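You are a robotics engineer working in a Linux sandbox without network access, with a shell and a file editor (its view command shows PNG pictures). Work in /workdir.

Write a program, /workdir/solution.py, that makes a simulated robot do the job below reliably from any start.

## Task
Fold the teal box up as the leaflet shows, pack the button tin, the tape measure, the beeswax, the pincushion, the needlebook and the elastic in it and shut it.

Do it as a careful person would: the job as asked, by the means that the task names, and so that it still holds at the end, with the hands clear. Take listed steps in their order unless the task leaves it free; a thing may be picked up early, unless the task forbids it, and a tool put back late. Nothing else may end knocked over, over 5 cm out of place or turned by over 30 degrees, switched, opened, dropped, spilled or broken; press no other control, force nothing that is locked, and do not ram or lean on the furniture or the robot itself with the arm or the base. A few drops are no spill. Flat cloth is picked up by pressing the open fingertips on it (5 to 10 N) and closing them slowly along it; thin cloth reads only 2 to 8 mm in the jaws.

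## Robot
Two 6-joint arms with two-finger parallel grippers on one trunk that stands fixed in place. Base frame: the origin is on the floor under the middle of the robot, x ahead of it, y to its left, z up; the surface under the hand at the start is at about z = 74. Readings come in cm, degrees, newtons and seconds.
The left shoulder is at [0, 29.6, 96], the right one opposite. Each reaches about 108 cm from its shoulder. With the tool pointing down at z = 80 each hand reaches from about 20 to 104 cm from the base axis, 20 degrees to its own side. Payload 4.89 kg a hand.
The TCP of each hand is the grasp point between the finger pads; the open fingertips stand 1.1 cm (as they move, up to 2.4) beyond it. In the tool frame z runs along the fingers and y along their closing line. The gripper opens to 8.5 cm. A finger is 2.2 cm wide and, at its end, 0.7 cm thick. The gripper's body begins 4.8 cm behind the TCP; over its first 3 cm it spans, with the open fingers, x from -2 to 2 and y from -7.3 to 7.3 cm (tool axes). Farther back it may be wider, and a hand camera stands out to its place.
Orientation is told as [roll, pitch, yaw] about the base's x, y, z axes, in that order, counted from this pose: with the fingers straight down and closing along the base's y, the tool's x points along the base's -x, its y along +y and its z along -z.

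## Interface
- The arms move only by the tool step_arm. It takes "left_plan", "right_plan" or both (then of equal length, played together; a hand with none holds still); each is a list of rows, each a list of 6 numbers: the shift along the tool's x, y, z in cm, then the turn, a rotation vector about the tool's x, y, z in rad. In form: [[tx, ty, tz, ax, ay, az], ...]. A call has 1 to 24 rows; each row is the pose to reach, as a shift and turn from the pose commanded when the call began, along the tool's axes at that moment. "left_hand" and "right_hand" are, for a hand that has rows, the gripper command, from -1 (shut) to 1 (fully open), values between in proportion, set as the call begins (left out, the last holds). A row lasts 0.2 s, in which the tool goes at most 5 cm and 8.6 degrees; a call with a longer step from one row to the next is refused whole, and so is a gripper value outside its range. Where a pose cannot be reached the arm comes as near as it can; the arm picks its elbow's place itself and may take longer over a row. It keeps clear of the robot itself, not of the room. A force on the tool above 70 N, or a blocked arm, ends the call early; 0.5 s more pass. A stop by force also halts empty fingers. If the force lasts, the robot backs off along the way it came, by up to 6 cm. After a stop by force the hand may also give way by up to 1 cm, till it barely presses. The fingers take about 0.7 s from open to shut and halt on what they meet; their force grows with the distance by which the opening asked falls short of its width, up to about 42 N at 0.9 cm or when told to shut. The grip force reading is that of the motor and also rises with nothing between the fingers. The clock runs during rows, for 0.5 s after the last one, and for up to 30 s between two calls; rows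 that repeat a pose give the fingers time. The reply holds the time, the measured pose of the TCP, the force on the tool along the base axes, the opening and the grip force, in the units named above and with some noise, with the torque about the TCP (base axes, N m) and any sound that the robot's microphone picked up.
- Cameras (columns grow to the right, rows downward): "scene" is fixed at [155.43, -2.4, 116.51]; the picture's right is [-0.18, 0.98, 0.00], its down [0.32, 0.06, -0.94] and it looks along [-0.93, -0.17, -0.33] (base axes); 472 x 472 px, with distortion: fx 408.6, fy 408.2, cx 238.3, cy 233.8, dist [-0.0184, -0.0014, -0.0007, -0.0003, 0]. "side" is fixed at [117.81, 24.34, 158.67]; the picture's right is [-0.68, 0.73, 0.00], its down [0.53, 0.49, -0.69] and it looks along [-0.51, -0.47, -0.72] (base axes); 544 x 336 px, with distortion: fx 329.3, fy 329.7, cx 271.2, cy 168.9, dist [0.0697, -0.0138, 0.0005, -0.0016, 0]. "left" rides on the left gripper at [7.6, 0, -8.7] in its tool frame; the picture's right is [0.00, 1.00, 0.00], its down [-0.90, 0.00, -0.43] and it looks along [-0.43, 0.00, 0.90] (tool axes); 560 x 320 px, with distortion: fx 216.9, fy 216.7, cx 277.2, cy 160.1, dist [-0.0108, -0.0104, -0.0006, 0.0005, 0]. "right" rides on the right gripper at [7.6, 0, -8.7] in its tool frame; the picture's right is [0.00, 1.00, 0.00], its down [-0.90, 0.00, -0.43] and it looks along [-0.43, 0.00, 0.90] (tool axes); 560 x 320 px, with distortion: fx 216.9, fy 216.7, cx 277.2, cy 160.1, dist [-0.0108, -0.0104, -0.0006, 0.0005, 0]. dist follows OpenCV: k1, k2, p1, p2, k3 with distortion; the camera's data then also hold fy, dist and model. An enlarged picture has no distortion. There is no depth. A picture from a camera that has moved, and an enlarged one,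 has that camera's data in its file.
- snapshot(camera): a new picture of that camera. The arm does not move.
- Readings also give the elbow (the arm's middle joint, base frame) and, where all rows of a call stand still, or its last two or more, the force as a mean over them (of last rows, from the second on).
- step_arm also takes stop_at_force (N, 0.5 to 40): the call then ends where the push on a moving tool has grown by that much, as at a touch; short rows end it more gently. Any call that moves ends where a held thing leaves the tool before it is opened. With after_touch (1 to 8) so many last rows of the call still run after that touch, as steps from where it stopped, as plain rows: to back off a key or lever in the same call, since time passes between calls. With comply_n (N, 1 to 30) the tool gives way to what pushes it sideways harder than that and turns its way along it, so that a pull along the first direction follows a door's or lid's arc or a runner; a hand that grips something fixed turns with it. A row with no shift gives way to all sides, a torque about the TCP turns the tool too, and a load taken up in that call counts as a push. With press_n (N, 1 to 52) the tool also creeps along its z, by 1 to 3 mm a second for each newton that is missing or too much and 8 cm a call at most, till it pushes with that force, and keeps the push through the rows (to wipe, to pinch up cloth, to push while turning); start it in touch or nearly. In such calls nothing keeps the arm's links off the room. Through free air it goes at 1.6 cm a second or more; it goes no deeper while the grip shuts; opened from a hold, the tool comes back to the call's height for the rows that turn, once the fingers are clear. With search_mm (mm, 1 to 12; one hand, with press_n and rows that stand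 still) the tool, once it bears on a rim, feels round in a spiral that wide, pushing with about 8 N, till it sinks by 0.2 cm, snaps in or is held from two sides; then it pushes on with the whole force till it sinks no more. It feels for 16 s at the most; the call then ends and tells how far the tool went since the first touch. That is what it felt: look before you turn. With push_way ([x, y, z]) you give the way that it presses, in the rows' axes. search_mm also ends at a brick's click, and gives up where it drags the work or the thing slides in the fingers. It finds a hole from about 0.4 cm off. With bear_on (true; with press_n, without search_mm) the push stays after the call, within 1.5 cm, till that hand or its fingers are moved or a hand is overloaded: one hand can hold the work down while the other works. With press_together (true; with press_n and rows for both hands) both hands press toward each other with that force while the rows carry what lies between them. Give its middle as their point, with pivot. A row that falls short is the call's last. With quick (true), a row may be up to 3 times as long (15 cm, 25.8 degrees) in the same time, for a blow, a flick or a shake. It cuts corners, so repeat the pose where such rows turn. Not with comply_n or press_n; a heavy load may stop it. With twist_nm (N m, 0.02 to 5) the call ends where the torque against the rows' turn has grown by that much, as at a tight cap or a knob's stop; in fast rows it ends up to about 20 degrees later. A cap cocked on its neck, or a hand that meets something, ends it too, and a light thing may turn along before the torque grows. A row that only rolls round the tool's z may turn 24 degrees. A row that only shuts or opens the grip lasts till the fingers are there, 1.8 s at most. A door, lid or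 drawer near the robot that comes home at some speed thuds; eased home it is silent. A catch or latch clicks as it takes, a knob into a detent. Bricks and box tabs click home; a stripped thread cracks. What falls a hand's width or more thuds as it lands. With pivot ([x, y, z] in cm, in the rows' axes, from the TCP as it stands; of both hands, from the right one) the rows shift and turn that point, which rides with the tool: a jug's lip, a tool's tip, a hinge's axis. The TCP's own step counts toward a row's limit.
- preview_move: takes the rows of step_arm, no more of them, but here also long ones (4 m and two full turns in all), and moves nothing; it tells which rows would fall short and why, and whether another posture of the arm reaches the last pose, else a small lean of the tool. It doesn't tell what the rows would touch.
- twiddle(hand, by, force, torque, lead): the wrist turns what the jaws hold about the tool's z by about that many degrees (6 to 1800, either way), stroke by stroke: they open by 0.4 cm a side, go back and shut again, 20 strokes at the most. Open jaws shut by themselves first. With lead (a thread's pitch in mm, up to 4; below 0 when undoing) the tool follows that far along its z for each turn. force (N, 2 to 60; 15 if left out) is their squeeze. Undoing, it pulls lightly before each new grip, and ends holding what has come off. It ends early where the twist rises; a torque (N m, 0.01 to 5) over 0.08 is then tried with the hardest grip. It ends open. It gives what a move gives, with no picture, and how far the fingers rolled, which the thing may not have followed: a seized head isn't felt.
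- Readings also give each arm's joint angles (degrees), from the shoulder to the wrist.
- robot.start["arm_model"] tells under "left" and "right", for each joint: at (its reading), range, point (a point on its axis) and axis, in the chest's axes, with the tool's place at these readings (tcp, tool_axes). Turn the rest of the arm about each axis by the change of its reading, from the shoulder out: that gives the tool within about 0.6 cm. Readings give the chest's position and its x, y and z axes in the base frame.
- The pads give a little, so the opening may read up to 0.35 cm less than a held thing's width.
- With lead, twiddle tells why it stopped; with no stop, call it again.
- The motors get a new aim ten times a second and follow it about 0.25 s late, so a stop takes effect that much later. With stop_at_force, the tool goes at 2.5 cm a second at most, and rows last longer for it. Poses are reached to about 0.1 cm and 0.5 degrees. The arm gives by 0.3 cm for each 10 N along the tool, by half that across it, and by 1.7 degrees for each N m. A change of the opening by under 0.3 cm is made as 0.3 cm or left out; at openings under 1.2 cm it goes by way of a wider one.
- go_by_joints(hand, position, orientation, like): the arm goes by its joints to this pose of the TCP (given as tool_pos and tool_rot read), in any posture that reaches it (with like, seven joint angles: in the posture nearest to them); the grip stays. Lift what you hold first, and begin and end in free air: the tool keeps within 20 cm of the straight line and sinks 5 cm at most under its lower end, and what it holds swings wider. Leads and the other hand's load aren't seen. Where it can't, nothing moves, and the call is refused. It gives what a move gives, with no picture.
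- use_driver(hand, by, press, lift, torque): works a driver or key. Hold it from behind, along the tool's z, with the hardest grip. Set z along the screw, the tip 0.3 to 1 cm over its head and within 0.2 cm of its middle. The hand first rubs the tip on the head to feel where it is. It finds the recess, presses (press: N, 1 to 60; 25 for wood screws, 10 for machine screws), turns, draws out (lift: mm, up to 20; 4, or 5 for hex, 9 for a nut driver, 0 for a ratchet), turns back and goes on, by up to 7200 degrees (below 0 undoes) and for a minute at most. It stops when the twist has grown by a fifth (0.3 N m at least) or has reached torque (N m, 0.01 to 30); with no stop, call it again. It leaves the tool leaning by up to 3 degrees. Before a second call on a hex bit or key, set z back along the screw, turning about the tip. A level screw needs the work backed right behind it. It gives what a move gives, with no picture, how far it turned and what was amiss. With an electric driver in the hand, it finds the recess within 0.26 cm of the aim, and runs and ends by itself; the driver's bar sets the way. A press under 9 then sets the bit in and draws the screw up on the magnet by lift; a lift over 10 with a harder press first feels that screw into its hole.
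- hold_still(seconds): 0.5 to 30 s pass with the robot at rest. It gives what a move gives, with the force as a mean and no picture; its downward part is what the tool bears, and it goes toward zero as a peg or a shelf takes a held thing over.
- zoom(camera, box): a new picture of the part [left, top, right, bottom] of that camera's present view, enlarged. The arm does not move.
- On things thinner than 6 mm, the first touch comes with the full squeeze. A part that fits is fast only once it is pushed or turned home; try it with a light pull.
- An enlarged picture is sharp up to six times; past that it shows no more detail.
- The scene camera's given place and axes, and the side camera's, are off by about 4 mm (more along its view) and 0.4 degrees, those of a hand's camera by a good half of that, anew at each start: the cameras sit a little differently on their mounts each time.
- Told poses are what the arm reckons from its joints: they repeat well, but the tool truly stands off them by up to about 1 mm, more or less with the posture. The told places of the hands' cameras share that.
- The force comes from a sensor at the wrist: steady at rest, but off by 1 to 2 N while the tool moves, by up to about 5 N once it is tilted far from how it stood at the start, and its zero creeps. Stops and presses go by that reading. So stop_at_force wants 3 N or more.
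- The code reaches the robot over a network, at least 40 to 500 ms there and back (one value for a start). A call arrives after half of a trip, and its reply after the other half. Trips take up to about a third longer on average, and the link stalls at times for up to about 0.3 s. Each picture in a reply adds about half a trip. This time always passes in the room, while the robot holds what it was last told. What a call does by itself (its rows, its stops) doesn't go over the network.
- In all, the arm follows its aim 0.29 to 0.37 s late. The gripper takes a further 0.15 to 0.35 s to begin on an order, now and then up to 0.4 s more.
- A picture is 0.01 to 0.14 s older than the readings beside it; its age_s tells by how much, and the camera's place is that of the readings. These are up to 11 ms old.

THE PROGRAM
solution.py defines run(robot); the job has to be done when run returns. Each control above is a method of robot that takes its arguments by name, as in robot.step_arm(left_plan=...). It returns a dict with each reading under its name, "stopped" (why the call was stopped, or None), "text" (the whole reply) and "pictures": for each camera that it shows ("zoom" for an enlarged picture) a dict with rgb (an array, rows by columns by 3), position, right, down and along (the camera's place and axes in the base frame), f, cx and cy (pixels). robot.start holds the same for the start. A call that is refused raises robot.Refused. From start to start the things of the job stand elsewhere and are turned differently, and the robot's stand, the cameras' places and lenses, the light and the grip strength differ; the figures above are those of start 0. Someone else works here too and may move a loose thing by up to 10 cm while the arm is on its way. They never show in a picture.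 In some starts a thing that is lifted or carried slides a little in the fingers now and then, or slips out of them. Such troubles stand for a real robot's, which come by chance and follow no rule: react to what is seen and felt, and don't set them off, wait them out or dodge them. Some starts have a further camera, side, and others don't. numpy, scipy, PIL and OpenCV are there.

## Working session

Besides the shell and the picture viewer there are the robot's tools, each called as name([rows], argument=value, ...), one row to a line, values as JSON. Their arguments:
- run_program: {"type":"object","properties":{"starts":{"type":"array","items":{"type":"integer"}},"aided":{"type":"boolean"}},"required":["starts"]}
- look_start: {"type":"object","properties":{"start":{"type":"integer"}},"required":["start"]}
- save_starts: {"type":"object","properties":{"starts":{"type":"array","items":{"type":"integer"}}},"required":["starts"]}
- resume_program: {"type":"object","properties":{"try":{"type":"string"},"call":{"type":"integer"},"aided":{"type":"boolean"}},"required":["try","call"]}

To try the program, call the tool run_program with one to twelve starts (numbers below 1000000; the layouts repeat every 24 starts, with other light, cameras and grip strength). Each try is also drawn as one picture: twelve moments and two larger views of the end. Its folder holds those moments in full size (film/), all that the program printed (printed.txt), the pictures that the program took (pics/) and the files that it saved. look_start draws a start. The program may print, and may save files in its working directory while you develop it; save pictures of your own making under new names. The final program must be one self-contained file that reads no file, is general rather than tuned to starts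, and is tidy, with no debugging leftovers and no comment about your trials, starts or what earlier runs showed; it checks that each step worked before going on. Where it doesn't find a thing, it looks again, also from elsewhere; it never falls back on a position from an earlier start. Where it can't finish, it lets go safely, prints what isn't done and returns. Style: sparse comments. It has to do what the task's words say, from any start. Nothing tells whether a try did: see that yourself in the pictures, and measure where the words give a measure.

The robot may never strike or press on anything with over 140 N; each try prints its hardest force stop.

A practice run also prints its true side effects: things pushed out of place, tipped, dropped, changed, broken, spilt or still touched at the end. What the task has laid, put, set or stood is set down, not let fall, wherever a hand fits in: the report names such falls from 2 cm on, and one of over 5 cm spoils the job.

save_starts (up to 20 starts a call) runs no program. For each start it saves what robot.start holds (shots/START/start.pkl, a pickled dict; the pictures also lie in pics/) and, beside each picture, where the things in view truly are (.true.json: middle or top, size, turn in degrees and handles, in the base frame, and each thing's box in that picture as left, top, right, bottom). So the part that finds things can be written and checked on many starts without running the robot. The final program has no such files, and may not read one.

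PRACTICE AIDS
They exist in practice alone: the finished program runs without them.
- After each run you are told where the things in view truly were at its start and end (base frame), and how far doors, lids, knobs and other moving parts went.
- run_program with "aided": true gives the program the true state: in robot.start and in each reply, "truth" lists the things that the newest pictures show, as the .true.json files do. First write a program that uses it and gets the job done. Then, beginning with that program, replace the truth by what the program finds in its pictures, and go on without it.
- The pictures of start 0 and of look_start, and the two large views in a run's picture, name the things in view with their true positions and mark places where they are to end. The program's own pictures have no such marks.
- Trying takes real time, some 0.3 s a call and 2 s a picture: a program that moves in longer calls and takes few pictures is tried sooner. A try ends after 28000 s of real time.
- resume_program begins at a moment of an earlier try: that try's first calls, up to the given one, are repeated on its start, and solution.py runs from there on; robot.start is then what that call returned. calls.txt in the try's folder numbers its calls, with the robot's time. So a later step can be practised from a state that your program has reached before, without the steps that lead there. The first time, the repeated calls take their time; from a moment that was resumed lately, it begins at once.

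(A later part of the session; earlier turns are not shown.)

```bash
cd /workdir && ls pics | head -50; ls runs | tail -5; ls dev; wc -l dev/core.py dev/things.py dev/eyes.py dev/job.py; cat fin.sh mk.sh fk.sh sum.sh vw.sh
```

```text
058_start2414
058_start2417
058_start2421
058_start2422
058_start2423
a.png
aid.py
b.png
body.pkl
col.py
core.py
dbg.py
e1.py
e2.py
e3.py
e4.py
ed.py
emb.py
eyes.py
f1.txt
f2.txt
f3.txt
f4.txt
fake.py
fake2.py
geo.py
job.py
job_057.py
k1.py
k10.py
k2.py
k3.py
k4.py
k5.py
k6.py
k7.py
k8.py
k9.py
kin.py
l1.png
l2.png
lay.py
lay1.txt
lay2.py
lay2.txt
lib.py
m0.png
m1.png
mont.py
old
ops.py
room.py
solution_058.py
ss.py
t1.py
t10.py
t11.py
t12.py
t13.py
t2.py
t3.py
t4.py
t5.py
t6.py
t7.py
t8.py
t9.py
things.py
tl.py
vl.py
x1.py
x2.py
x3.py
x4.py
x5.py
x6.py
x7.py
  249 dev/core.py
   28 dev/things.py
  418 dev/eyes.py
  788 dev/job.py
 1483 total
#!/bin/bash
cd /workdir; python3 - <<'P'
import re
s=''.join(open('dev/%s.py'%n).read() for n in ('core','things','eyes','job'))
s=re.sub(r'; (dbg\(|self\.note|self\.wrong|self\.scores).*','',s)
open('solution.py','w').write(s)
P
python3 -m py_compile solution.py && python3 -m pyflakes solution.py 2>/dev/null; wc -l solution.py
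#!/bin/bash
cd /workdir; cat dev/core.py dev/things.py dev/eyes.py dev/job.py dev/aid.py dev/ss.py dev/$1.py > solution.py; python3 -m py_compile solution.py
#!/bin/bash
cd /workdir; printf '%s\n' "$@" | xargs -P2 -I{} sh -c 'python3 dev/fake.py {} 2 > /tmp/f{}.txt 2>&1'
for s in "$@"; do echo == $s; grep -E "${G:-.}" /tmp/f$s.txt; done
#!/bin/bash
for d in /workdir/runs/$1_*; do echo "== $(basename $d) $(tail -1 $d/calls.txt | cut -d' ' -f1-3)"; [ -f $d/log.txt ] && grep -v 'click\|^[0-9]* things\| ground \| gripped \| [lr] \(shut\|pulled\|pushed\|seat\|height\|set\|lid60\|in\|flap\) \|^[0-9]* t[0-9]*  \|left the tool..$' $d/log.txt | cut -c1-170 | head -${2:-14}; [ -f $d/log.txt ] || cut -c1-170 $d/printed.txt | head -${2:-14}; done
#!/bin/bash
# montage of the latest run's v*.png : vw.sh cols width [first last]
cd /workdir; python3 - "$@" <<'P'
import sys; sys.path.insert(0,'dev')
from tl import *
d=sorted(glob.glob('runs/*'))[-1]; F=sorted(glob.glob(d+'/v*.png')); a=[int(x) for x in sys.argv[1:]]
if len(a)>2: F=[f for f in F if a[2]<=int(f[-7:-4])<=a[3]]
mont([cv2.imread(f) for f in F],a[0],'dev/a.png',a[1])
P
```

```bash
cd /workdir && cat dev/job.py
```

```text
def slant(angle):
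    """The direction that leans from upright toward the box's front."""
    return np.array([sind(angle), 0, cosd(angle)])


def on_lid(wall, lid, short):
    """A point on the lid's outer face, so far short of the flap, for the back wall's angle and the lid's slant."""
    return np.array([-8.65, 0, 0.15]) + 5.3 * slant(wall - 90) + (16.3 - short) * slant(lid) + 0.15 * slant(lid - 90)


class Job:
    def __init__(self, robot):
        self.arms = Arms(robot)
        self.eyes = Eyes(robot)
        self.workplace = self.front_hand = self.holding = None

    @property
    def table(self):
        return self.eyes.table

    @property
    def box(self):
        return self.eyes.box

    @property
    def angle(self):
        return self.eyes.angles

    @property
    def headroom(self):
        return max(13.0, self.eyes.top - self.table.origin[2] + 5.3)

    # Moving about

    def over(self, hand, pose, height=None):
        """The way up, across and down to a pose."""
        (p, R), (q, Q) = self.arms.aim[hand], pose
        z = self.table.origin[2] + (height or self.headroom)
        up, above = (np.r_[p[:2], max(z, p[2])], R), (np.r_[q[:2], max(z, q[2])], Q)
        return [up] * int(z > p[2]) + self.arms.across(hand, up, above) + [pose] * int(z > q[2])

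    def travel(self, hand, pose, height=None, **options):
        if self.holding and self.holding[0] == hand:
            self.release()
        self.arms.go(hand, *self.over(hand, pose, height), **options)
        if self.arms.settle(hand):
            self.arms.go(hand, pose)

    def lift_off(self, hand, by=3.0):
        self.arms.go(hand, self.arms.shifted(hand, by * EZ), step=1.5)

    def hover(self, hand, place, R, height=0.0, **options):
        """Takes a hand to a place over the table, or as far toward it as the arm reaches."""
        p, R = self.table.pose(place, R, (0, 0, 0))
        for _ in range(12):
            if self.arms.chains[hand].reach((p + max(0, height - place[2]) * EZ, R)) is not None:
                break
            p -= 2 * self.table.axes @ EX
        self.travel(hand, (p, R), height, **options)

    def park(self, hand, x=-8.0, y=13.0, z=22.0, **options):
        """Takes a hand up beside the box, keeping the forearm over the mat."""
        p = self.table.local(self.box.origin) + [x, y * OUTWARD[hand], max(z, self.headroom)]
        p[1] = max(p[1], 13 - MAT[1])
        self.hover(hand, p, attitude(), **options)

    def look(self, hand, x=-8.0):
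        for place in ((x, 8, 22), (x - 4, 14, 28), (x + 6, 10, 28)):
            self.park(hand, *place, grip=OPEN)
            if self.eyes.follow(self.eyes.shot(hand)):
                return
        raise Trouble('lost sight of the box')

    def bear(self, hand, pose_at, force):
        """Presses down with shut fingers and leaves the push on."""
        arms = self.arms
        zero = arms.force(hand)
        arms.go(hand, pose_at(-0.45), step=0.4)
        f = arms.force(hand) - zero
        if f[2] < 4:
            raise Trouble('nothing under the fingers to hold')
        arms.go(hand, arms.shifted(hand, np.r_[f[:2] * 0.025 * force / f[2], (f[2] - force) * 0.04]), step=0.4)
        arms.go(hand, press_n=force, push_way=(-arms.aim[hand][1][2]).tolist(), bear_on=True); dbg(self, hand, 'hold', 2)

    def hold(self, hand, x, y, force=32.0):
        """Holds the card down on the mat."""
        s = OUTWARD[hand]
        if not self.in_place(2.0):
            self.place_blank()
        if self.holding == (hand, x, y) and self.arms.force(hand)[2] > force - 12:
            return
        if self.holding and self.holding[0] != hand or self.box.local(self.arms.aim[OTHER[hand]][0])[1] * s > -7:
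            self.park(OTHER[hand], x - 5)

        def pose_at(z):
            return self.box.pose([x, y * s, CARD + z], attitude(-90 * s, 22, s * EY), (1.1, 0, TIP))

        self.travel(hand, pose_at(0.5), grip=0)
        self.holding = hand, x, y
        self.bear(hand, pose_at, force)

    def release(self):
        if self.holding:
            hand, self.holding = self.holding[0], None
            self.lift_off(hand, 4)
            self.arms.aim[hand] = self.arms.pose(hand)

    def back_off(self, hands=HANDS, height=None):
        """Takes the hands up and away from whatever they touch, the one that holds the box last."""
        holder, self.holding = self.holding and self.holding[0], None
        for hand in sorted(hands, key=lambda h: h == holder):
            self.arms.aim[hand] = self.arms.pose(hand)
            if self.arms.width(hand) > 0.4:
                self.arms.go(hand, grip=self.arms.width(hand) + 1.0, rest=3)
            rise = self.table.origin[2] + (height or self.headroom) - self.arms.aim[hand][0][2]
            if rise > 0:
                self.lift_off(hand, rise)
            self.arms.settle(hand)

    def ensure(self, what, done, action, hand, x=-8.0, tries=4):
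        """Repeats an action until the pictures show that it has worked."""
        for attempt in range(tries):
            if done():
                return
            try:
                action(attempt)
            except Trouble as trouble:
                print(f'{what}: {trouble}')
                self.back_off()
                self.park(OTHER[hand], x)
            self.look(hand, x)
        if not done():
            raise Trouble(f'could not {what}')

    # Placing the blank

    def get_bearings(self):
        arms = self.arms
        for yaw in (0, 60, -60):
            arms.move({h: [(arms.aim[h][0], attitude(yaw * OUTWARD[h]))] for h in HANDS})
            if self.eyes.get_bearings([self.eyes.shot(camera) for camera in ('scene', *HANDS)]):
                return
        raise Trouble('could not find the blank on its mat')

    def view_blank(self):
        """Pictures of the flat blank that agree with each other, from four sides."""
        for _ in range(3):
            x, pictures = self.table.local(self.box.origin)[0], []
            for hand, place, yaw in (('left', [x - 8, 2, 30], 0), ('right', [x + 4, -22, 30], 0),
                                     ('left', [x - 8, -3, 26], -90), ('right', [x - 4, -26, 28], 90)):
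                self.hover(hand, place, attitude(yaw), 26 if yaw else 34, grip=OPEN)
                pictures.append(self.eyes.shot(hand))
            if self.eyes.find_blank(pictures) and self.eyes.calibrate(pictures):
                return pictures
        raise Trouble('the pictures of the blank disagree')

    def feel_height(self):
        self.park('right', 4)
        R = turn(EZ, self.table.yaw - self.box.yaw) @ attitude(0, 10, EY)
        self.travel('left', self.box.pose([-17, 5, 2.0], R, (0, FINGER, TIP)), grip=0)
        if not self.arms.feel('left', -3.5 * EZ):
            raise Trouble('could not feel the table')
        height = self.arms.tip('left', (0, FINGER, TIP))[2] - CARD; dbg(self, 'left', 'height %.2f seen %.2f' % (height, self.box.origin[2]))
        self.lift_off('left')
        return height

    def survey(self):
        self.get_bearings()
        pictures = self.view_blank()
        self.eyes.calibrate(pictures, self.feel_height())
        far = self.table.world([MAT[0], -MAT[1] / 2, 0])
        self.front_hand = min(HANDS, key=lambda h: np.linalg.norm(self.arms.chains[h].points[0] - far))
        # The blank is worked along the mat's free side, as near as leaves the arms room behind the lid and beside it.
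        x = 36.2 + np.clip(25.2 - self.table.world([1.6, -8.5, 0])[0], 0, 4)
        beside = self.table.local(self.arms.chains['left'].points[0])[:2] - [x - 21, 6]
        self.workplace = Frame(self.table.world([x, -8.5 - np.clip(31 - np.linalg.norm(beside), 0, 2.7), 0]), self.table.yaw)

    def slide(self):
        """Drags the blank over the mat under two fingertips."""
        arms, box, goal = self.arms, self.box, self.workplace
        shift, by = goal.origin - box.origin, wrap(goal.yaw - box.yaw)
        front, back, y = (10, -17, 5) if self.angle['left side'] < 20 else (3, -22, -1)
        spots = {self.front_hand: [front, y], OTHER[self.front_hand]: [back, y]}
        from_leaflets = MAT[1] + self.table.local(box.world([spots['right'][0], 0, 0]))[1]
        spots['right'][1] = np.clip(19 - from_leaflets, -abs(y), abs(y))

        def pose(hand, frame, z):
            R = turn(EZ, self.table.yaw - box.yaw) @ attitude(0, 20 if hand == 'left' else 5, EY)
            return frame.pose([*spots[hand], z], R, (0, FINGER * (hand == 'left'), TIP))

        self.park(self.front_hand, 4)
        for hand in reversed(spots):
            self.travel(hand, pose(hand, box, 1.2), grip=0)
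        arms.move({h: [pose(h, box, CARD - 0.4)] for h in HANDS}, step=0.5); dbg(self, 'left', 'slide', 2); dbg(self, 'right', 'slide', 2)
        frames = [Frame(box.origin + shift * t, box.yaw + by * t) for t in np.linspace(0, 1.04, 16)]
        ways = {h: [pose(h, f, CARD - 0.4) for f in frames] for h in HANDS}
        for way in ways.values():
            # The card lags a little behind the fingers.
            last = way[-1][0] - way[-3][0]
            way.append((way[-1][0] + 0.4 * last / max(np.linalg.norm(last), 0.08), way[-1][1]))
        arms.move(ways, rest=1)
        arms.move({h: [arms.shifted(h, 3 * EZ)] for h in HANDS}, step=1.5)
        self.eyes.box = goal
        self.park(self.front_hand, 4)

    def in_place(self, slack=1.0):
        off = self.workplace.local(self.box.origin) / slack
        return -0.7 < off[0] < 1.2 and -0.7 < off[1] < 1.1 and abs(wrap(self.box.yaw - self.table.yaw)) < 2.5 * slack

    def place_blank(self):
        for slack in (1.0, 1.0, 1.0, 1.5, 2.0):
            if self.in_place(slack):
                return
            self.slide()
            self.look(OTHER[self.front_hand], -14)
        if not self.in_place(2.0):
            raise Trouble('the blank does not follow the fingers')

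    # Folding

    def catch_edge(self, hand, at, length, out, push, clear):
        """Stands a finger on the mat and presses it against a panel's edge; gives its height, the edge's place and the give.

        A panel that already stands up a little offers no edge, and gives None.
        """
        arms, box = self.arms, self.box
        zero = arms.force(hand)
        for v in (-0.1, -0.4):
            # Tilted, so that only one of the two fingertips meets the mat.
            p, R = at(length + clear, v)
            Q = R @ turn(EX, 4)
            arms.go(hand, (p + TIP * (R - Q)[:, 2], Q), step=0.3)
            f = (arms.force(hand) - zero)[2]
            if f > 2.0:
                v += 0.03 * f + 0.02
                break
        if v > 0.27:
            raise Trouble('the finger came down on the card')
        u = length - 0.4
        for first in (True, False, False, False):
            arms.go(hand, *[(arms.aim[hand][0] + 0.3 * EZ, Q), at(length + clear - 0.2, v)] * first, at(u, v), step=0.3)
            f = (arms.force(hand) - zero) @ box.axes @ out
            if f > push - 1.5:
                give = (arms.pose(hand)[0] - at(u, v)[0]) @ box.axes @ out; dbg(self, hand, 'edge v %.2f shift %.2f' % (v, u + give - length), 2)
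                return v, u + give - length, give
            u -= GIVE * (push - f)
        return None

    def lift_edge(self, hand, at, length, out, push=12.0, clear=0.8):
        """Lifts a flat panel by friction on its edge and lets it spring back part of the way."""
        self.travel(hand, at(length + clear, 0.8), grip=0)
        caught = self.catch_edge(hand, at, length, out, push, clear)
        if not caught:
            return
        v, shift, give = caught
        up = [at(shift + (length - give) * cosd(a), v + length * sind(a)) for a in range(4, 61, 4)]
        back = [at(shift + (length + r) * cosd(a), v + length * sind(a)) for a, r in ((52, -0.2), (44, 0), (36, 0.4), (30, 1.6))]
        self.arms.go(hand, *up, *back, step=1)

    def fold_panel(self, hand, name, hinge, out, length, angle, yaw=0.0, dwell=0.0):
        """Lifts a panel and pushes it over to `angle` by its outer face, which leaves a crease."""
        arms, box = self.arms, self.box
        hinge = np.r_[hinge, 0.0]
        nail = TIP * EZ - FINGER * attitude(yaw).T @ out
        r, now = length - 1.15, self.angle[name]

        def at(u, v, lean=0.0):
            return box.pose(hinge + u * out + v * EZ, attitude(yaw, lean, out), nail)

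        def shove(a):
            if a < 90:
                return at(length * cosd(a) + 0.15 * sind(a), length * sind(a) - 1.0)
            return at(r * cosd(a) + 0.15 * sind(a), 0.15 + r * sind(a) - 0.15 * cosd(a), (a - 90) / 5)

        first = max(22, min(now, 90) - 15)
        if now < 30:
            self.lift_edge(hand, at, length, out)
        else:
            self.travel(hand, at(length + 1.0, length + 1.0), grip=0)
        self.eyes.expect(name, 0.58 * angle)
        arms.go(hand, at(length + 1.0, max(1.0, length * sind(first) - 1.0)),
                *map(shove, np.arange(first, angle, 8)), shove(angle), step=1.2, rest=1); dbg(self, hand, 'fold', 2)
        if dwell:
            arms.wait(dwell)
        arms.go(hand, *map(shove, np.linspace(angle, 55, 7)), at(length, length + 2), step=2)

    def stretch(self, hand, point, R=DOWN):
        """The further lean toward the robot that a hand needs to work at a point of the box."""
        for lean in range(0, 25, 2):
            if self.arms.chains[hand].reach(self.box.pose(point, turn(EY, -lean) @ R)) is not None:
                return turn(EY, -lean)
        raise Trouble('the box is out of reach')

    def start_ear(self, hand, end, now):
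        """Turns an ear part of the way between the jaws, which keep its wall from tipping in and its tip off the floor."""
        arms, box, s = self.arms, self.box, OUTWARD[hand]
        root = np.array([8.35 * end, 9.65 * s, 0.0])
        stretch = self.stretch(hand, root + [3 * end, 2 * s, 8])

        def at(angle, z=1.7, lean=9.0):
            wall, ear = turn(EX, -s * lean), turn(EZ, -s * end * angle)
            return box.pose(root + wall @ ear @ [3.4 * end, 0, z], wall @ ear @ stretch @ DOWN)

        first = now if now > 4 else -18
        self.travel(hand, at(first, 2.2, 2), 10, grip=6.4)
        arms.go(hand, at(first, lean=5), grip=1.4, rest=3)
        arms.go(hand, at(first + 5), grip=0.8, rest=2)
        arms.go(hand, *map(at, np.arange(first + 10, 70, 6)), *map(at, range(60, 35, -7))); dbg(self, hand, 'turned', 2)
        arms.go(hand, at(39), at(39), at(39, 7.5), grip=3.4, step=1.5)

    def fold_ear(self, hand, end, pinch):
        """Sweeps an ear round with one finger and pinches it flat against its side wall."""
        arms, box, s = self.arms, self.box, OUTWARD[hand]
        root, span = np.array([8.35 * end, 9.65 * s, 0.0]), 7.0

        def at(along, inward, width=span, z=2.3):
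            point = root + [end * along, -s * inward, z]
            return box.pose(point, self.stretch(hand, point + 4 * EZ) @ DOWN, (0, 0, tip_reach(width)))

        def sweep(a):
< truncated lines 323-494 >
...the wrist stay from the leaflets that stand along the mat's right side."""
        joints = self.table.local(self.arms.chains[hand].forward(q)[2][2:]) + MAT[1] * EY
        _, y, z = np.linspace(*joints[:2], 9).T
        return min(np.hypot(y + 6, np.maximum(0, z - 26.5)).min(), (joints[1:] @ [0, 0.89, 0.45]).min() + 1)

    def finger_room(self, name, pose, span):
        """The gap between the open fingers and the other things or the box."""
        outline = [(x, s * (span / 2 + y), tip_reach(span) - z) for x in (-1.2, 1.2) for s in (1, -1)
                   for y, z in ((0, 0), (0.9, 0), (0.9, 1.6), (0.9, 3.2), (3, 4.6), (3, 6))]
        points = pose[0] + outline @ pose[1].T
        gaps = [(np.abs(self.box.local(points) - [-10, 0, 0]) - [18.8, 9.8, 5.7]).max(1)]
        gaps += [np.maximum(distance_to(n, other, points), points[:, 2] - other.point[2] - 2.2)
                 for n, other in self.eyes.things.items() if n != name]
        return np.min(gaps)

    def choose_grasp(self, hand, name, seen):
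        """The turn, lean and opening that reach a thing with the forearm and the fingers clear of the rest."""
        thing, chain, options = THINGS[name], self.arms.chains[hand], []
        natural = heading(chain.points[0] - seen.point)
        for yaw in natural + np.arange(-90, 91, 3):
            grips = [(thing.width, 0, 0.5)]
            if thing.length:
                askew = abs(wrap(yaw - seen.yaw, 180))
                grips = [(thing.width, askew, 0.2), (thing.length, 90 - askew, 1.5)]
            for width, askew, weight in grips:
                for play in (2.2, 1.2):
                    span = width / cosd(askew) + 2.2 * sind(askew) + play
                    if askew < 26 and span <= OPEN:
                        cost = weight * abs(yaw - natural) + 3 * askew - 25 * play
                        options += [(cost + 1.5 * abs(lean - thing.lean - 4), Grasp(yaw, lean, span, width))
                                    for lean in range(2, 55, 4)]
        roll = chain.solve(self.reaching(self.box.origin, self.placing_yaw(hand, name), thing.lean, thing.width))[5]
        best = np.inf, None
        for cost, grasp in sorted(options):
            if cost > best[0]:
                break
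            p, R = self.reaching(seen.point, *grasp[:3])
            cost += 150 * max(0, 0.5 - self.finger_room(name, (p, R), grasp.span))
            q = chain.reach((p, R)) if cost < best[0] else None
            if q is not None and self.arm_room(hand, q) > 6.9 and chain.reach((p + 7 * EZ, R)) is not None:
                best = min(best, (cost + 40 * max(0, 9 - self.arm_room(hand, q)) + 60 * (q[5] * roll < 0), grasp))
        if best[1] is None:
            raise Trouble(f'the {name} is out of reach')
        return best[1]

    def placing_yaw(self, hand, name):
        return self.box.yaw - OUTWARD[hand] * THINGS[name].yaw

    def spot(self, name):
        x, y = THINGS[name].spot
        return self.box.world([x, -OUTWARD[self.front_hand] * y, CARD])

    def confirm(self, hand, name, before, slack):
        seen = self.eyes.find(self.eyes.shot(hand), name)
        if seen is None or np.linalg.norm((seen.point - before.point)[:2]) > slack or abs(wrap(seen.yaw - before.yaw, 180)) > 12:
            raise Trouble('it is not where it was')
        return seen

    def pick(self, hand, name):
        arms, seen = self.arms, self.eyes.things[name]
        grasp = yaw, lean, span, width = self.choose_grasp(hand, name, seen)
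        self.travel(hand, self.reaching(seen.point + 7 * EZ, yaw, lean, span), 10, grip=span)
        seen = self.confirm(hand, name, seen, 2.0)
        level = self.reaching(seen.point, yaw, lean, span)
        arms.go(hand, (level[0] + 4.5 * EZ, level[1]), (level[0] + 2.8 * EZ, level[1]), step=1.5)
        if not arms.feel(hand, -4.2 * EZ, step=0.4):
            raise Trouble('nothing under the fingers')
        ground = seen.point + (arms.pose(hand)[0] - level[0] + 0.25)[2] * EZ; dbg(self, hand, 'ground %.2f yaw %.0f lean %.0f span %.1f' % (ground[2], yaw, lean, span), 1)
        self.confirm(hand, name, seen, 0.8)
        if ground[2] > self.table.origin[2] + 1.4:
            raise Trouble('a finger came down on something')
        arms.go(hand, self.reaching(ground, yaw, lean, width))
        arms.go(hand, grip=width - 0.6, rest=4); dbg(self, hand, 'gripped gf %.0f' % arms.reply[hand + '_gripper_force'], 1)
        if not width - 0.52 < arms.width(hand) < width + 0.6:
            raise Trouble('it is not between the fingers')
        return grasp

    def set_down(self, hand, depth):
        arms = self.arms
        arms.feel(hand, -depth * EZ, 3.5, step=0.4, carrying=True); dbg(self, hand, 'set', 1)
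        arms.go(hand, grip=arms.width(hand) + 0.8, rest=3)
        self.lift_off(hand, 7.5)

    def put(self, hand, name, grasp):
        arms, held = self.arms, self.arms.width(hand)
        lean = grasp.lean + np.clip(np.clip(grasp.lean, THINGS[name].lean, THINGS[name].lean + 8) - grasp.lean, -18, 18)
        up = arms.shifted(hand, 3.0 * EZ)
        above = self.reaching(self.spot(name) + 7.0 * EZ, self.placing_yaw(hand, name), lean, grasp.width)
        way = [(np.r_[p[:2], np.interp(self.box.local(p)[0], [14, 22], [above[0][2], up[0][2]])], R)
               for p, R in arms.across(hand, up, above)]
        del self.eyes.things[name]
        try:
            arms.go(hand, up, (np.r_[up[0][:2], way[0][0][2]], up[1]), step=0.8, carrying=True)
            arms.go(hand, *way, step=4.8, carrying=True); dbg(self, hand, 'above', 2)
            arms.go(hand, arms.shifted(hand, -3.2 * EZ), step=1.0, carrying=True)
        except Trouble:
            arms.wait(0.5)
            if arms.width(hand) > held - 0.3:
                self.set_down(hand, 9.0)
            raise
        if arms.width(hand) < held - 0.3:
            raise Trouble('it slipped out')
        self.set_down(hand, 4.4)

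    def intrusion(self, name):
        """The shift, in the box's axes, that takes a thing out of the way of the lid's wings and flap."""
        outline = self.box.local(outline_of(name, self.eyes.things[name]))[:, :2]
        return np.maximum(0, [-9, -8.7] - outline.min(0)) - np.maximum(0, outline.max(0) - [7.4, 8.7])

    def nudge(self, hand, name):
        """Drags a thing that lies against a wall clear of it, under one fingertip."""
        arms, shift = self.arms, self.intrusion(name)
        shift = np.r_[shift + 0.7 * np.sign(shift), 0]
        top = self.box.local(self.eyes.things[name].point) + 0.5 * np.sign(shift) + 4.5 * EZ
        self.travel(hand, self.box.pose(top, attitude(-90 * OUTWARD[hand], 8, -EX)), grip=0)
        arms.feel(hand, -3.4 * EZ, step=0.4)
        arms.go(hand, arms.shifted(hand, -0.2 * EZ), arms.shifted(hand, self.box.axes @ shift - 0.2 * EZ), step=0.4)
        self.lift_off(hand, 6)

    def overlook(self, x):
        """Looks down on the box, the board beyond it or the mat between them."""
        hand = self.front_hand
        lean = np.interp(x, [45, 66], [0, 38])
        place = [x, np.interp(x, [45, 66], [-10, -20]), np.interp(x, [45, 66], [20, 16])]
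        self.hover(hand, place, attitude(180 + 20 * OUTWARD[hand], lean, -EX), 14, grip=OPEN)
        picture = self.eyes.shot(hand)
        self.eyes.list_things(picture)
        if x < 45 and not self.eyes.follow(picture):
            self.look(hand)

    def search(self, name):
        for x in (66, 40, 54, 62, 46):
            if name not in self.eyes.things:
                self.overlook(x)
        return name in self.eyes.things

    def in_box(self, name):
        return name in self.eyes.things and (np.abs(self.box.local(self.eyes.things[name].point)[:2]) < [8.0, 9.2]).all()

    def pack(self, name):
        arms, hand = self.arms, self.front_hand
        for _ in range(8):
            if not self.search(name):
                raise Trouble(f'could not find the {name}')
            if self.in_box(name) and not self.intrusion(name).any():
                return
            try:
                if self.in_box(name):
                    self.nudge(hand, name)
                else:
                    self.put(hand, name, self.pick(hand, name))
                self.overlook(40)
            except Trouble as trouble:
                print(f'pack the {name}: {trouble}')
                self.back_off([hand], 9)
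        if not self.in_box(name):
            raise Trouble(f'could not pack the {name}')

    def check_contents(self):
        for name in THINGS:
            if self.search(name):
                self.pack(name)
            else:
                print(f'The {name} went into the box but is now hidden.')

    # Shutting

    def hold_corner(self, hand):
        s = OUTWARD[hand]
        R = attitude(-90 * s, 20, s * EY)
        R = self.stretch(hand, [10.0, 9.6 * s, self.headroom], R) @ R

        def pose_at(z):
            return self.box.pose([8.4, 9.65 * s, 5.6 + z], R, (-0.5, 0, TIP))

        self.travel(hand, pose_at(0.6), grip=0)
        self.holding = hand, 8.4, 9.65
        self.bear(hand, pose_at, 22.0)

    def back_up(self, hand):
        """Moves a hand from the front corner round to the back wall, as a stop."""
        arms, box, s = self.arms, self.box, OUTWARD[hand]
        self.release()
        R = turn(EX, -14 * s) @ attitude(-90 * s, 34, -EX)
        nail = attitude(-90 * s).T @ EX * FINGER + TIP * EZ
        arms.go(hand, box.pose([5, 15 * s, 12], attitude(-90 * s, 12, s * EY)), box.pose([-14, 14 * s, 11], R),
                box.pose([-12, 0, 7], R))
        arms.settle(hand)
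        arms.go(hand, box.pose([-10.5, 0, 4.0], R, nail), box.pose([-8.8, 0, 4.0], R, nail), step=1)

    def lid_pose(self, point, lean, width):
        """The front hand's pose that has its rear fingertip at a point."""
        yaw = -90 * OUTWARD[self.front_hand]
        return self.box.pose(point, attitude(yaw, lean, EX), attitude(yaw).T @ EX * -width / 2 + tip_reach(width) * EZ)

    def lid_slant(self):
        return self.angle['back wall'] + self.angle['lid'] - 90

    def tip_lid(self):
        """Pushes the lid up and over with one finger of the open hand, while the other hand holds the box."""
        arms, hand, wall_now, lid_now = self.arms, self.front_hand, self.angle['back wall'], self.lid_slant()

        def behind(wall, lid, back=0.0, up=0.0):
            # Only the fingertip goes behind the lid at first, so that the flap stays out of the fingers' links.
            lean = np.interp(lid, [-30, 0], [-32, -20])
            point = on_lid(wall, lid, np.interp(lid, [-60, -30, 0, 30], [0.4, 1.0, 1.8, 3.0]))
            # A left hand keeps to the left, from under the right arm's elbow.
            point[1] = np.interp(lid, [0, 50], [6, 0]) * (hand == 'left')
            return self.lid_pose(point + up * slant(lean) - back * slant(lean + 90), lean, OPEN)

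        lids = np.r_[np.arange(lid_now - 2, 58, 5), 60]
        walls = np.interp(lids, [lids[0], max(0, lids[0] + 15)], [wall_now - 2, 88])
        self.travel(hand, behind(walls[0], lids[0], 2.5, 6), 26, grip=OPEN)
        self.hold_corner(OTHER[hand])
        arms.go(hand, behind(walls[0], lids[0], 2.5), step=1.5); dbg(self, hand, 'near', 2)
        self.eyes.expect('back wall', 55)
        self.eyes.expect('lid', 55)
        arms.go(hand, *map(behind, walls, lids)); dbg(self, hand, 'lid60', 1)

    def lead_flap(self):
        """Bends the flap with the front finger and leads it in behind the front wall."""
        arms, hand, width = self.arms, self.front_hand, 4.4

        def astride(lid, flap):
            hinge = on_lid(88, lid, 0)
            front = hinge - 0.15 * slant(lid - 90) + 2.9 * slant(lid + flap) + 0.15 * slant(lid + flap - 90)
            lean = lid - 90 + np.degrees(np.arcsin((hinge - front) @ slant(lid - 90) / width))
            return self.lid_pose(front - width * slant(90 + lean), lean, width)

        arms.go(hand, self.lid_pose(on_lid(89, 60, 2.5), -15, width), grip=width, step=0.7, rest=2)
        arms.go(hand, astride(61, 60), astride(63, 80), astride(65, 93), astride(67, 108), swing=4, rest=2); dbg(self, hand, 'flap', 1)
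        arms.go(hand, *[astride(a, 108) for a in range(70, 79, 2)], step=0.4); dbg(self, hand, 'in', 1)
        arms.go(hand, self.lid_pose(on_lid(89, 79, 4.2), -20, width), swing=5)

    def shut_lid(self, _):
        arms, hand, other = self.arms, self.front_hand, OTHER[self.front_hand]
        wide_open = self.lid_slant() < 50
        if wide_open:
            self.tip_lid()
            self.back_up(other)
            self.lead_flap()
        else:
            self.travel(hand, self.lid_pose(on_lid(89, self.lid_slant() - 8, 4.2), -20, 4.4), grip=4.4)
        arms.go(hand, *[self.lid_pose(on_lid(89, a, 4.2), -20, 4.4) for a in (83, 87, 90)], step=1, rest=5); dbg(self, hand, 'shut', 1)
        for name in ('back wall', 'lid', 'flap'):
            self.eyes.expect(name, 90)
        self.lift_off(hand, 8)
        if wide_open:
            arms.go(other, *[arms.shifted(other, self.box.axes @ by) for by in (-3 * EX, [-5, 12 * OUTWARD[other], 4])])
            self.park(other, -12, 24)

    def shut(self):
        self.ensure('shut the lid', lambda: self.lid_slant() > 84, self.shut_lid, self.front_hand, tries=3)

    def steps(self):
        return [('find the blank', self.survey),
                ('slide the blank into reach', self.place_blank),
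                *[(f'fold up the {hand} side', partial(self.fold_side, hand)) for hand in HANDS],
                *[(f'turn in the {hand} ears', partial(self.fold_ears, hand)) for hand in HANDS[::-1]],
                ('roll the front wall in', self.fold_front),
                ("fold the lid's wings and flap", self.crease_lid),
                ('raise the back wall', self.fold_back),
                *[(f'pack the {name}', partial(self.pack, name)) for name in THINGS],
                ('check the contents', self.check_contents),
                ('shut the lid', self.shut)]

    def recover(self):
        """Frees both hands, as far as the arms allow."""
        for hands in (HANDS, HANDS[::-1], HANDS):
            try:
                return self.back_off(hands)
            except Trouble as trouble:
                print(f'Backing off: {trouble}')

    def work(self, steps):
        for i, (what, step) in enumerate(steps):
            for attempt in range(3):
                try:
                    if attempt and self.workplace:
                        self.park(OTHER[self.front_hand], -12, 20)
                        self.look(self.front_hand)
                    step()
                    break
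                except Exception as trouble:
                    print(f'Trying to {what}: {trouble}')
                    self.recover()
            else:
                print('Not done: ' + '; '.join(what for what, _ in steps[i:]))
                return
        print('The box is folded, packed and shut.')


def run(robot):
    job = Job(robot)
    job.work(job.steps())
```

```bash
cd /workdir && sed -n 318,497p dev/job.py
```

```text
        def at(along, inward, width=span, z=2.3):
            point = root + [end * along, -s * inward, z]
            return box.pose(point, self.stretch(hand, point + 4 * EZ) @ DOWN, (0, 0, tip_reach(width)))

        def sweep(a):
            # The finger rises as it goes, which carries the ear's tip over the slots in the floor.
            back = 0.75 * np.interp(a, [70, 110], [1, 0])
            return at(4.2 * cosd(a) + 1.1 * sind(a), 4.2 * sind(a) - back - span / 2, z=np.interp(a, [40, 110], [2.8, 3.8]))

        self.travel(hand, sweep(0), 10, grip=span)
        if arms.go(hand, *map(sweep, range(10, 131, 10)), at(-3.6, -0.2, z=3.2), step=1.5, stop_at_force=12):
            raise Trouble('the ear is caught')
        arms.go(hand, at(-3.6, 0.4, pinch), grip=pinch, rest=5); dbg(self, hand, 'pinched', 2)
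        arms.go(hand, *[arms.aim[hand]] * 3, at(-3.6, 1.3, 3.3), at(-3.6, 1.3, 3.3, z=8.0), grip=3.3, step=1.2)

    def fold_side(self, hand):
        side, s = f'{hand} side', OUTWARD[hand]

        def wall(attempt):
            self.hold(OTHER[hand], 0, 4.5)
            self.fold_panel(hand, side, [0, 9.65 * s], s * EY, 5.35, min(168, 161 + 4 * attempt), dwell=3 + 3 * attempt)

        self.ensure(f'fold up the {side}', lambda: self.angle[side] > 80, wall, hand)

    def fold_ears(self, hand):
        ears = {1: f'{hand} front ear', -1: f'{hand} back ear'}

        def turn_in(attempt):
            self.hold(OTHER[hand], 0, 4.5)
            for end, ear in ears.items():
                now = self.angle[ear]
                if now < 78:
                    self.eyes.expect(ear, 90)
                    if now < 30:
                        self.start_ear(hand, end, now)
                    self.fold_ear(hand, end, max(0.9, 1.4 - 0.2 * attempt))

        self.ensure(f'turn in the {hand} ears', lambda: all(self.angle[e] >= 78 for e in ears.values()), turn_in, hand)

    def lift_front(self, hand):
        def at(u, v):
            return self.box.pose([8.65 + u + 1.1, 0, v], attitude())

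        self.lift_edge(hand, at, 5.5, EX, clear=2.3)
        self.eyes.expect('front wall', 29)
        self.arms.go(hand, at(7.5, 4), at(7.5, 11))

    def tuck_front(self, hand):
        """Pushes the front wall up with one finger, rolls the inner wall over with the other and pinches it home."""
        arms, box = self.arms, self.box
        yaw = -90 * OUTWARD[hand]
        outward = attitude(yaw).T @ EX

        def at(x, z, width, lean=0.0):
            return box.pose([x, 0, z], attitude(yaw, lean, EX), outward * width / 2 + tip_reach(width) * EZ)

        def wall(a):
            return at(8.65 + 4.4 * cosd(a) + 0.15 * sind(a), 0.15 + 4.4 * sind(a) - 0.15 * cosd(a), 8.0,
                      np.interp(a, [30, 80], [25, 42]))

        self.travel(hand, at(15.5, 1.2, 8.0, 25), grip=8.0)
        arms.go(hand, *map(wall, range(20, 91, 10)), step=1.2)
        arms.go(hand, at(9.0, 4.55, 6.4, 42), grip=6.4, rest=2)
        arms.go(hand, at(9.0, 4.55, 4.8, 42), grip=4.8, rest=2)
        arms.go(hand, at(8.8, 4.5, 4.8, 15), at(8.8, 4.4, 4.8), swing=5)
        arms.go(hand, at(8.8, 3.3, 4.8), step=0.4); dbg(self, hand, 'down', 2)
        for width, z in ((3.7, 2.6), (2.8, 2.2)):
            arms.go(hand, at(8.9, z, width), grip=width, rest=3)
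        arms.go(hand, at(8.85, 0.9, 2.8), step=0.4); dbg(self, hand, 'low', 2)
        x = 8.85
        for _ in range(4):
            arms.go(hand, at(x, 0.9, arms.width(hand) - 0.4), grip=0, rest=5); dbg(self, hand, 'shut', 1)
            if arms.width(hand) < 1.15:
                break
            # The tabs drag on the floor: pulling out and up works them toward their slots.
            width = arms.width(hand) - 0.5
            arms.go(hand, at(x + 0.35, 1.1, width, 3), at(x + 0.65, 1.3, width, 6), at(x + 1.05, 1.5, width, 9),
                    step=0.1, swing=1.0, rest=5); dbg(self, hand, 'pulled', 1)
            arms.go(hand, at(x + 0.5, 1.2, arms.width(hand)), step=0.3, rest=2)
            x = box.local(arms.tip(hand))[0] + arms.width(hand) / 2
            arms.go(hand, at(x, 0.9, arms.width(hand)), grip=arms.width(hand) + 0.5, rest=3)
        else:
            raise Trouble('the tabs did not reach their slots')
        arms.go(hand, at(x + 0.1, 0.5, 1.0), step=0.2, rest=4); dbg(self, hand, 'pushed', 1)
        for name in ('front wall', 'wall top', 'inner wall'):
            self.eyes.expect(name, 90)
        arms.go(hand, grip=3.5, rest=3)
        self.lift_off(hand, 7)

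    def seat_front(self, hand):
        R = attitude(-90 * OUTWARD[hand])
        self.travel(hand, self.box.pose([8.3, 0, 6.4], R), grip=0)
        zero = self.arms.force(hand)
        self.arms.go(hand, self.box.pose([8.3, 0, 4.6], R), step=0.4, rest=4); dbg(self, hand, 'seat', 1)
        if (self.arms.force(hand) - zero)[2] < 8:
            raise Trouble('the front wall gave way')
        self.lift_off(hand)

    def fold_front(self):
        hand = self.front_hand

        def holding(step):
            def action(attempt):
                self.hold(OTHER[hand], -3.3, 4.5, 44)
                step(attempt)
            return action

        def crease(attempt):
            self.fold_panel(hand, 'wall top', [14.1, 0], EX, 5.65, 160, -90 * OUTWARD[hand], 2 + 3 * attempt)

        def roll(_):
            if self.angle['front wall'] < 18:
                self.lift_front(hand)
            else:
                self.tuck_front(hand)

        def rolled():
            return self.angle['front wall'] > 80 and self.angle['wall top'] + self.angle['inner wall'] > 168

        self.ensure('crease the inner wall', lambda: self.angle['wall top'] > 70, holding(crease), hand, 0)
        self.ensure('roll the front wall over the ears', rolled, holding(roll), hand, 0, 5)
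        self.seat_front(hand)
        self.look(hand)
        if not rolled():
            raise Trouble('the front wall sprang open')
        self.eyes.lock_tray()

    def crease_lid(self):
        def wing(hand):
            def action(attempt):
                self.hold(OTHER[hand], -19.5, 3.5)
                self.fold_panel(hand, f'{hand} wing', [-20.7, 9.2 * OUTWARD[hand]], OUTWARD[hand] * EY, 4.3, 170,
                                dwell=3 + 4 * attempt)
            return action

        def flap(attempt):
            self.hold('right', -19.5, 3.5)
            self.fold_panel('left', 'flap', [-30.25, 0], -EX, 4.35, 92 + 8 * attempt, yaw=-90)

        for hand in ('right', 'left'):
            self.ensure(f'fold the {hand} wing', lambda: self.angle[f'{hand} wing'] > 87, wing(hand), hand, -24)
        self.ensure("fold the lid's flap", lambda: self.angle['flap'] > 42, flap, 'left', -26)

    def raise_back(self, _):
        """Takes the lid by a wing and swings the back wall up."""
        arms, box, hand, now = self.arms, self.box, self.front_hand, self.angle['back wall']

        def at(a, depth=1.6):
            return box.pose([-8.65, 9.2 * OUTWARD[hand], 0.15] + turn(EY, a) @ [-11.2, 0, depth], attitude(0, a - 20, EX))

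        self.hold(OTHER[hand], 3, 4.5)
        self.travel(hand, at(now, 6.0), grip=4.0)
        arms.go(hand, at(now), step=1.5)
        arms.go(hand, grip=0, rest=3); dbg(self, hand, 'wing', 2)
        self.eyes.expect('back wall', 29)
        arms.go(hand, *map(at, np.arange(now + 6, 85, 6)), *[at(88)] * 3, *map(at, range(80, 39, -8)))
        arms.go(hand, *[arms.aim[hand]] * 3, at(40, 8.0), grip=4.0, step=2)

    def fold_back(self):
        if self.angle['back wall'] < 18:
            # The corner that is held while the lid is shut has to stand on the mat, and clear of the leaflets.
            y = -11.2 if self.front_hand == 'right' else -8.5
            self.workplace = Frame(self.table.world([self.table.local(self.workplace.origin)[0], y, 0]), self.table.yaw)
            self.place_blank()
        self.ensure('raise the back wall', lambda: self.angle['back wall'] > 18, self.raise_back, self.front_hand, -18)
        self.park(OTHER[self.front_hand], -16, 32)

    # Packing

    def reaching(self, point, yaw, lean, width):
        """The pose that has a thing, standing at `point`, between the fingertips."""
        toward = turn(EZ, yaw) @ EX
        R = attitude(yaw, lean, toward)
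        return point - 0.8 * sind(lean) * toward + (0.25 + 1.1 * sind(lean)) * EZ - tip_reach(width) * R[:, 2], R

    def arm_room(self, hand, q):
        """How far the forearm and the wrist stay from the leaflets that stand along the mat's right side."""
        joints = self.table.local(self.arms.chains[hand].forward(q)[2][2:]) + MAT[1] * EY
        _, y, z = np.linspace(*joints[:2], 9).T
        return min(np.hypot(y + 6, np.maximum(0, z - 26.5)).min(), (joints[1:] @ [0, 0.89, 0.45]).min() + 1)
```

```bash
cd /workdir && cat dev/core.py; ls pics | head; ls runs | head -20
```

```text
"""Folds the teal mailer box, packs the six sewing things in it and shuts the lid.

Lengths are in cm and angles in degrees. The box's frame has its origin on the mat under the middle of the
floor, x toward the front wall and y to the left. The table's frame has its origin at the mat's near left corner.
"""
import re
from collections import namedtuple
from functools import partial

import cv2
import numpy as np
from scipy.spatial.transform import Rotation

HANDS = ('left', 'right')
OTHER = {'left': 'right', 'right': 'left'}
OUTWARD = {'left': 1, 'right': -1}
EX, EY, EZ = np.eye(3)
DOWN = np.diag([-1.0, 1.0, -1.0])
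CARD = 0.3
TIP = 2.35
FINGER = 0.6
GIVE = 0.05
OPEN = 8.4


class Trouble(Exception):
    pass


def sind(a):
    return np.sin(np.radians(a))


def cosd(a):
    return np.cos(np.radians(a))


def wrap(a, period=360):
    return (a + period / 2) % period - period / 2


def heading(v):
    return float(np.degrees(np.arctan2(v[1], v[0])))


def turn(axis, degrees):
    return Rotation.from_rotvec(np.radians(degrees) * np.asarray(axis, float)).as_matrix()


def rotvec(R):
    return Rotation.from_matrix(R).as_rotvec()


def attitude(yaw=0.0, lean=0.0, toward=EY):
    """Fingers down, turned by yaw, with the wrist leaning toward a level direction."""
    return turn(np.cross(EZ, toward), lean) @ turn(EZ, yaw) @ DOWN


def yaw_and_tilt(R):
    q = Rotation.from_matrix(R @ DOWN).as_quat()
    yaw = 2 * np.degrees(np.arctan2(q[2], q[3]))
    return yaw, np.degrees(rotvec(turn(EZ, -yaw) @ R @ DOWN))


def apart(one, other, distance, angle):
    return np.linalg.norm(one[0] - other[0]) > distance or np.linalg.norm(rotvec(one[1].T @ other[1])) > np.radians(angle)


def tip_reach(width):
    """How far the fingertips stand beyond the TCP at an opening."""
    return float(np.interp(width, [0, 2, 4, 6, 7.5, 8.5], [2.35, 2.36, 2.19, 1.85, 1.45, 1.08]))


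class Frame:
    def __init__(self, origin, yaw):
        self.origin, self.yaw = np.array(origin, float), float(yaw)
        self.axes = turn(EZ, yaw)

    def world(self, p):
        return self.origin + np.asarray(p, float) @ self.axes.T

    def local(self, p):
        return (np.asarray(p, float) - self.origin) @ self.axes

    def pose(self, point, R, offset=(0, 0, TIP)):
        """The TCP pose that puts the tool's point `offset` at `point` with attitude R."""
        R = self.axes @ R
        return self.world(point) - R @ np.asarray(offset, float), R


class Chain:
    """One arm's kinematics, in the base frame."""
    JOINTS = [0, 1, 3, 4, 5, 6]

    def __init__(self, start, hand):
        model = start['arm_model'][hand]
        chest, axes = np.array(start['chest position']), np.array(start['chest axes'])
        self.at, self.range, points, directions = (np.array(model[k], float)[self.JOINTS]
                                                   for k in ('at', 'range', 'point', 'axis'))
        self.points, self.directions = chest + points @ axes, directions @ axes
        self.sense = np.sign(self.directions[0, 2])
        self.tool = chest + np.array(model['tcp']) @ axes, (np.array(model['tool_axes']) @ axes).T

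    def forward(self, q):
        R, t, points, directions = np.eye(3), np.zeros(3), [], []
        for point, direction, by in zip(self.points, self.directions, q - self.at):
            points.append(R @ point + t)
            directions.append(R @ direction)
            Q = turn(directions[-1], by)
            R, t = Q @ R, Q @ (t - points[-1]) + points[-1]
        return R @ self.tool[0] + t, R @ self.tool[1], np.array(points), np.array(directions)

    def solve(self, pose):
        """The joint angles for a pose, or None if it is out of reach."""
        q = self.at.copy()
        q[0] += self.sense * wrap(heading(pose[0] - self.points[0]) - heading(self.tool[0] - self.points[0]))
        q[5] = wrap(q[0] - self.sense * yaw_and_tilt(pose[1])[0])
        stretched = 0
        for _ in range(60):
            p, R, points, directions = self.forward(q)
            miss = np.r_[pose[0] - p, 30 * rotvec(pose[1] @ R.T)]
            if np.linalg.norm(miss) < 0.05:
                q[5] = wrap(q[5])
                return q
            J = np.c_[np.cross(directions, p - points), 30 * directions].T
            miss *= min(1, 10 / np.linalg.norm(miss))
            q += np.degrees(np.linalg.solve(J.T @ J + 0.5 * np.eye(6), J.T @ miss))
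            q[:5] = np.clip(q[:5], *self.range[:5].T)
            stretched += q[2] < 6
            if stretched > 3:
                break
        return None

    def reach(self, pose):
        """The joint angles for a pose that leaves the joints some play, or None."""
        q = self.solve(pose)
        return q if q is not None and 13 < q[2] < 157 and abs(q[5]) < self.range[5, 1] - 1.5 else None


class Arms:
    def __init__(self, robot):
        self.robot, self.reply = robot, robot.start
        self.chains = {h: Chain(robot.start, h) for h in HANDS}
        self.aim = {h: self.pose(h) for h in HANDS}

    def pose(self, hand):
        R = Rotation.from_euler('xyz', self.reply[hand + '_tool_rot'], degrees=True).as_matrix()
        return np.array(self.reply[hand + '_tool_pos'], float), R @ DOWN

    def tip(self, hand, offset=(0, 0, TIP)):
        p, R = self.pose(hand)
        return p + R @ np.asarray(offset, float)

    def force(self, hand):
        return np.array(self.reply[hand + '_ft_force'], float)

    def width(self, hand):
        return self.reply[hand + '_grip_width']

    def rows(self, hand, way, step, swing):
        rows, (p, R) = [], self.aim[hand]
        for q, Q in way:
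            w = np.degrees(rotvec(R.T @ Q))
            n = max(1, int(np.ceil(max(np.linalg.norm(q - p) / step, np.linalg.norm(w) / swing) - 1e-6)))
            rows += [(p + (q - p) * i / n, R @ turn(w, i / n)) for i in range(1, n + 1)]
            p, R = q, Q
        return rows

    def play(self, rows, options):
        plans = {}
        for hand, poses in rows.items():
            p, R = self.aim[hand]
            plans[hand + '_plan'] = [np.r_[R.T @ (q - p), rotvec(R.T @ Q)].tolist() for q, Q in poses]
        try:
            self.reply = self.robot.step_arm(**plans, **options)
        except self.robot.Refused as refusal:
            raise Trouble(refusal) from None
        stopped = self.reply['stopped']
        for hand, poses in rows.items():
            if f'{hand} hand out of reach' in self.reply['text'] and apart(self.pose(hand), poses[-1], 1.2, 4):
                stopped = stopped or f'the {hand} hand fell short'
        for hand, poses in rows.items():
            p, R = self.pose(hand) if stopped else poses[-1]
            self.aim[hand] = p, poses[-1][1] if stopped and 'as was asked' in stopped else R
        return stopped

    def move(self, ways, step=4.0, swing=7.5, rest=0, grip=None, carrying=False, **options):
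        """Plays the ways (lists of TCP poses) of one or both hands; says whether a wanted touch ended them."""
        for hand, width in (grip or {}).items():
            options[hand + '_hand'] = float(np.clip(width / 4.25 - 1, -1, 1))
        ways = {h: list(way) + [way[-1]] * rest for h, way in ways.items()}
        for _ in range(40):
            rows = {h: self.rows(h, way, step, swing) for h, way in ways.items()}
            count = max(map(len, rows.values()))
            rows = {h: r + [r[-1]] * (count - len(r)) for h, r in rows.items()}
            done = min(count, 24)
            stopped = self.play({h: r[:done] for h, r in rows.items()}, options)
            if stopped and 'left the tool' in stopped and not carrying:
                # Card that slides between the fingers counts as a lost hold; the way goes on.
                row = re.search(r'stopped in row (\d+)', self.reply['text'])
                done = min(int(row.group(1)), count) - 1 if row else 0
            elif stopped and 'as was asked' in stopped:
                return True
            elif stopped:
                raise Trouble(stopped)
            if done == count:
                return False
            ways = {h: r[done:] for h, r in rows.items()}
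        raise Trouble('the arm keeps stopping')

    def go(self, hand, *way, grip=None, **options):
        return self.move({hand: way or [self.aim[hand]]}, grip=None if grip is None else {hand: grip}, **options)

    def across(self, hand, start, end):
        """The straight way between two poses or, where the arm or its wrist cannot follow that, the way of the joints."""
        chain = self.chains[hand]
        a, b = chain.solve(start), chain.solve(end)
        if b is None:
            raise Trouble('a place is out of reach')
        if a is None:
            a = np.array(self.reply[hand + '_joint angles'])[Chain.JOINTS]
        first, last = (np.hstack([p, *yaw_and_tilt(R)]) for p, R in (start, end))
        roughly = first[3] + chain.sense * (b[0] - b[5] - a[0] + a[5])
        last[3] = roughly + wrap(last[3] - roughly)
        n = int(max(np.linalg.norm((last - first)[:3]) / 3.9, np.linalg.norm((last - first)[3:]) / 7.3)) + 1
        way = [(s[:3], turn(EZ, s[3]) @ turn(s[4:], 1) @ DOWN) for s in np.linspace(first, last, n + 1)[1:]]
        if abs(last[3] - first[3]) < 200 and all(chain.reach(pose) is not None for pose in way[1:-1:2]):
            return way
        shares = np.linspace(0, 1, n + 2)[1:-1]
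        poses = [chain.forward(a + (b - a) * t)[:2] for t in shares]
        return [(np.r_[p[:2], first[2] + (last[2] - first[2]) * t], R) for t, (p, R) in zip(shares, poses)] + [end]

    def settle(self, hand):
        """In free air: takes the measured pose for the commanded one, if they have drifted apart."""
        drifted = apart(self.pose(hand), self.aim[hand], 0.15, 0.8)
        if drifted:
            self.aim[hand] = self.pose(hand)
        return drifted

    def shifted(self, hand, by):
        p, R = self.aim[hand]
        return p + by, R

    def feel(self, hand, by, force=4.0, step=0.3, **options):
        """Moves until a touch; says whether there was one."""
        return self.go(hand, self.shifted(hand, by), step=step, stop_at_force=force, **options)

    def wait(self, seconds):
        self.reply = self.robot.hold_still(seconds=seconds)
002_start1
004_start14
005_start14
006_start14
007_start5
008_start18
009_start18
010_start18
011_start18
012_start18
013_start14
014_start14
015_start14
016_start14
017_start14
018_start14
019_start14
020_start14
021_start14
022_start14
```

View /workdir/start0/pics/000_side.png

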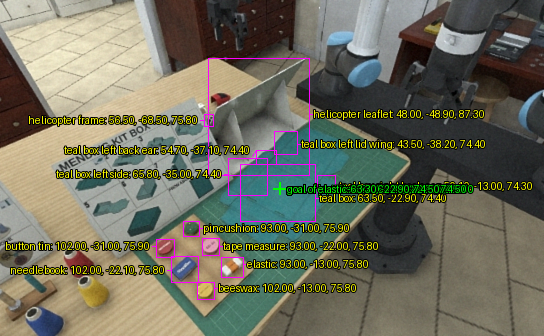

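```bash
cd /workdir && ls runs/002_start1 runs/002_start1/pics | head -60; ls -la dev/l1.png dev/l2.png; ls -la pics | head; ls runs | sed -n 20,200p | tr '\n' ' '
```

```text
runs/002_start1:
pics

runs/002_start1/pics:
000_left.json
000_left.png
000_right.json
000_right.png
000_scene.json
000_scene.png
000_side.json
000_side.png
-rw-r--r-- 1 agent agent 2566715 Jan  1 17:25 dev/l1.png
-rw-r--r-- 1 agent agent 1302156 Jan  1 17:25 dev/l2.png
total 8
drwxr-xr-x 2 agent agent 4096 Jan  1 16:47 .
drwxr-xr-x 8 agent agent 4096 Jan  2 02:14 ..
022_start14 023_start14 024_start14 025_start14 026_start14 027_start14 028_start14 029_start14 030_start14 031_start0 031_start14 031_start17 031_start21 031_start3 031_start7 032_start14 033_start14 034_start14 035_start14 036_start14 037_start14 038_start14 039_start0 039_start1 039_start14 039_start18 040_start0 040_start1 040_start14 041_start0 043_start1 044_start0 044_start14 044_start22 044_start3 044_start7 044_start8 045_start14 045_start20 045_start9 046_start20 046_start9 047_start20 047_start9 048_start1 048_start10 048_start13 048_start17 048_start3 048_start7 049_start17 050_start10 051_start17 052_start10 053_start10 054_start10 054_start17 054_start2 054_start3 054_start5 054_start8 055_start8 056_start17 056_start4 056_start41 056_start5 056_start8 056_start9 057_start11 057_start113 057_start12 057_start15 057_start16 057_start18 057_start19 057_start20 057_start6 057_start65 058_start2400 058_start2401 058_start2402 058_start2403 058_start2407 058_start2410 058_start2413 058_start2414 058_start2417 058_start2421 058_start2422 058_start2423 
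```

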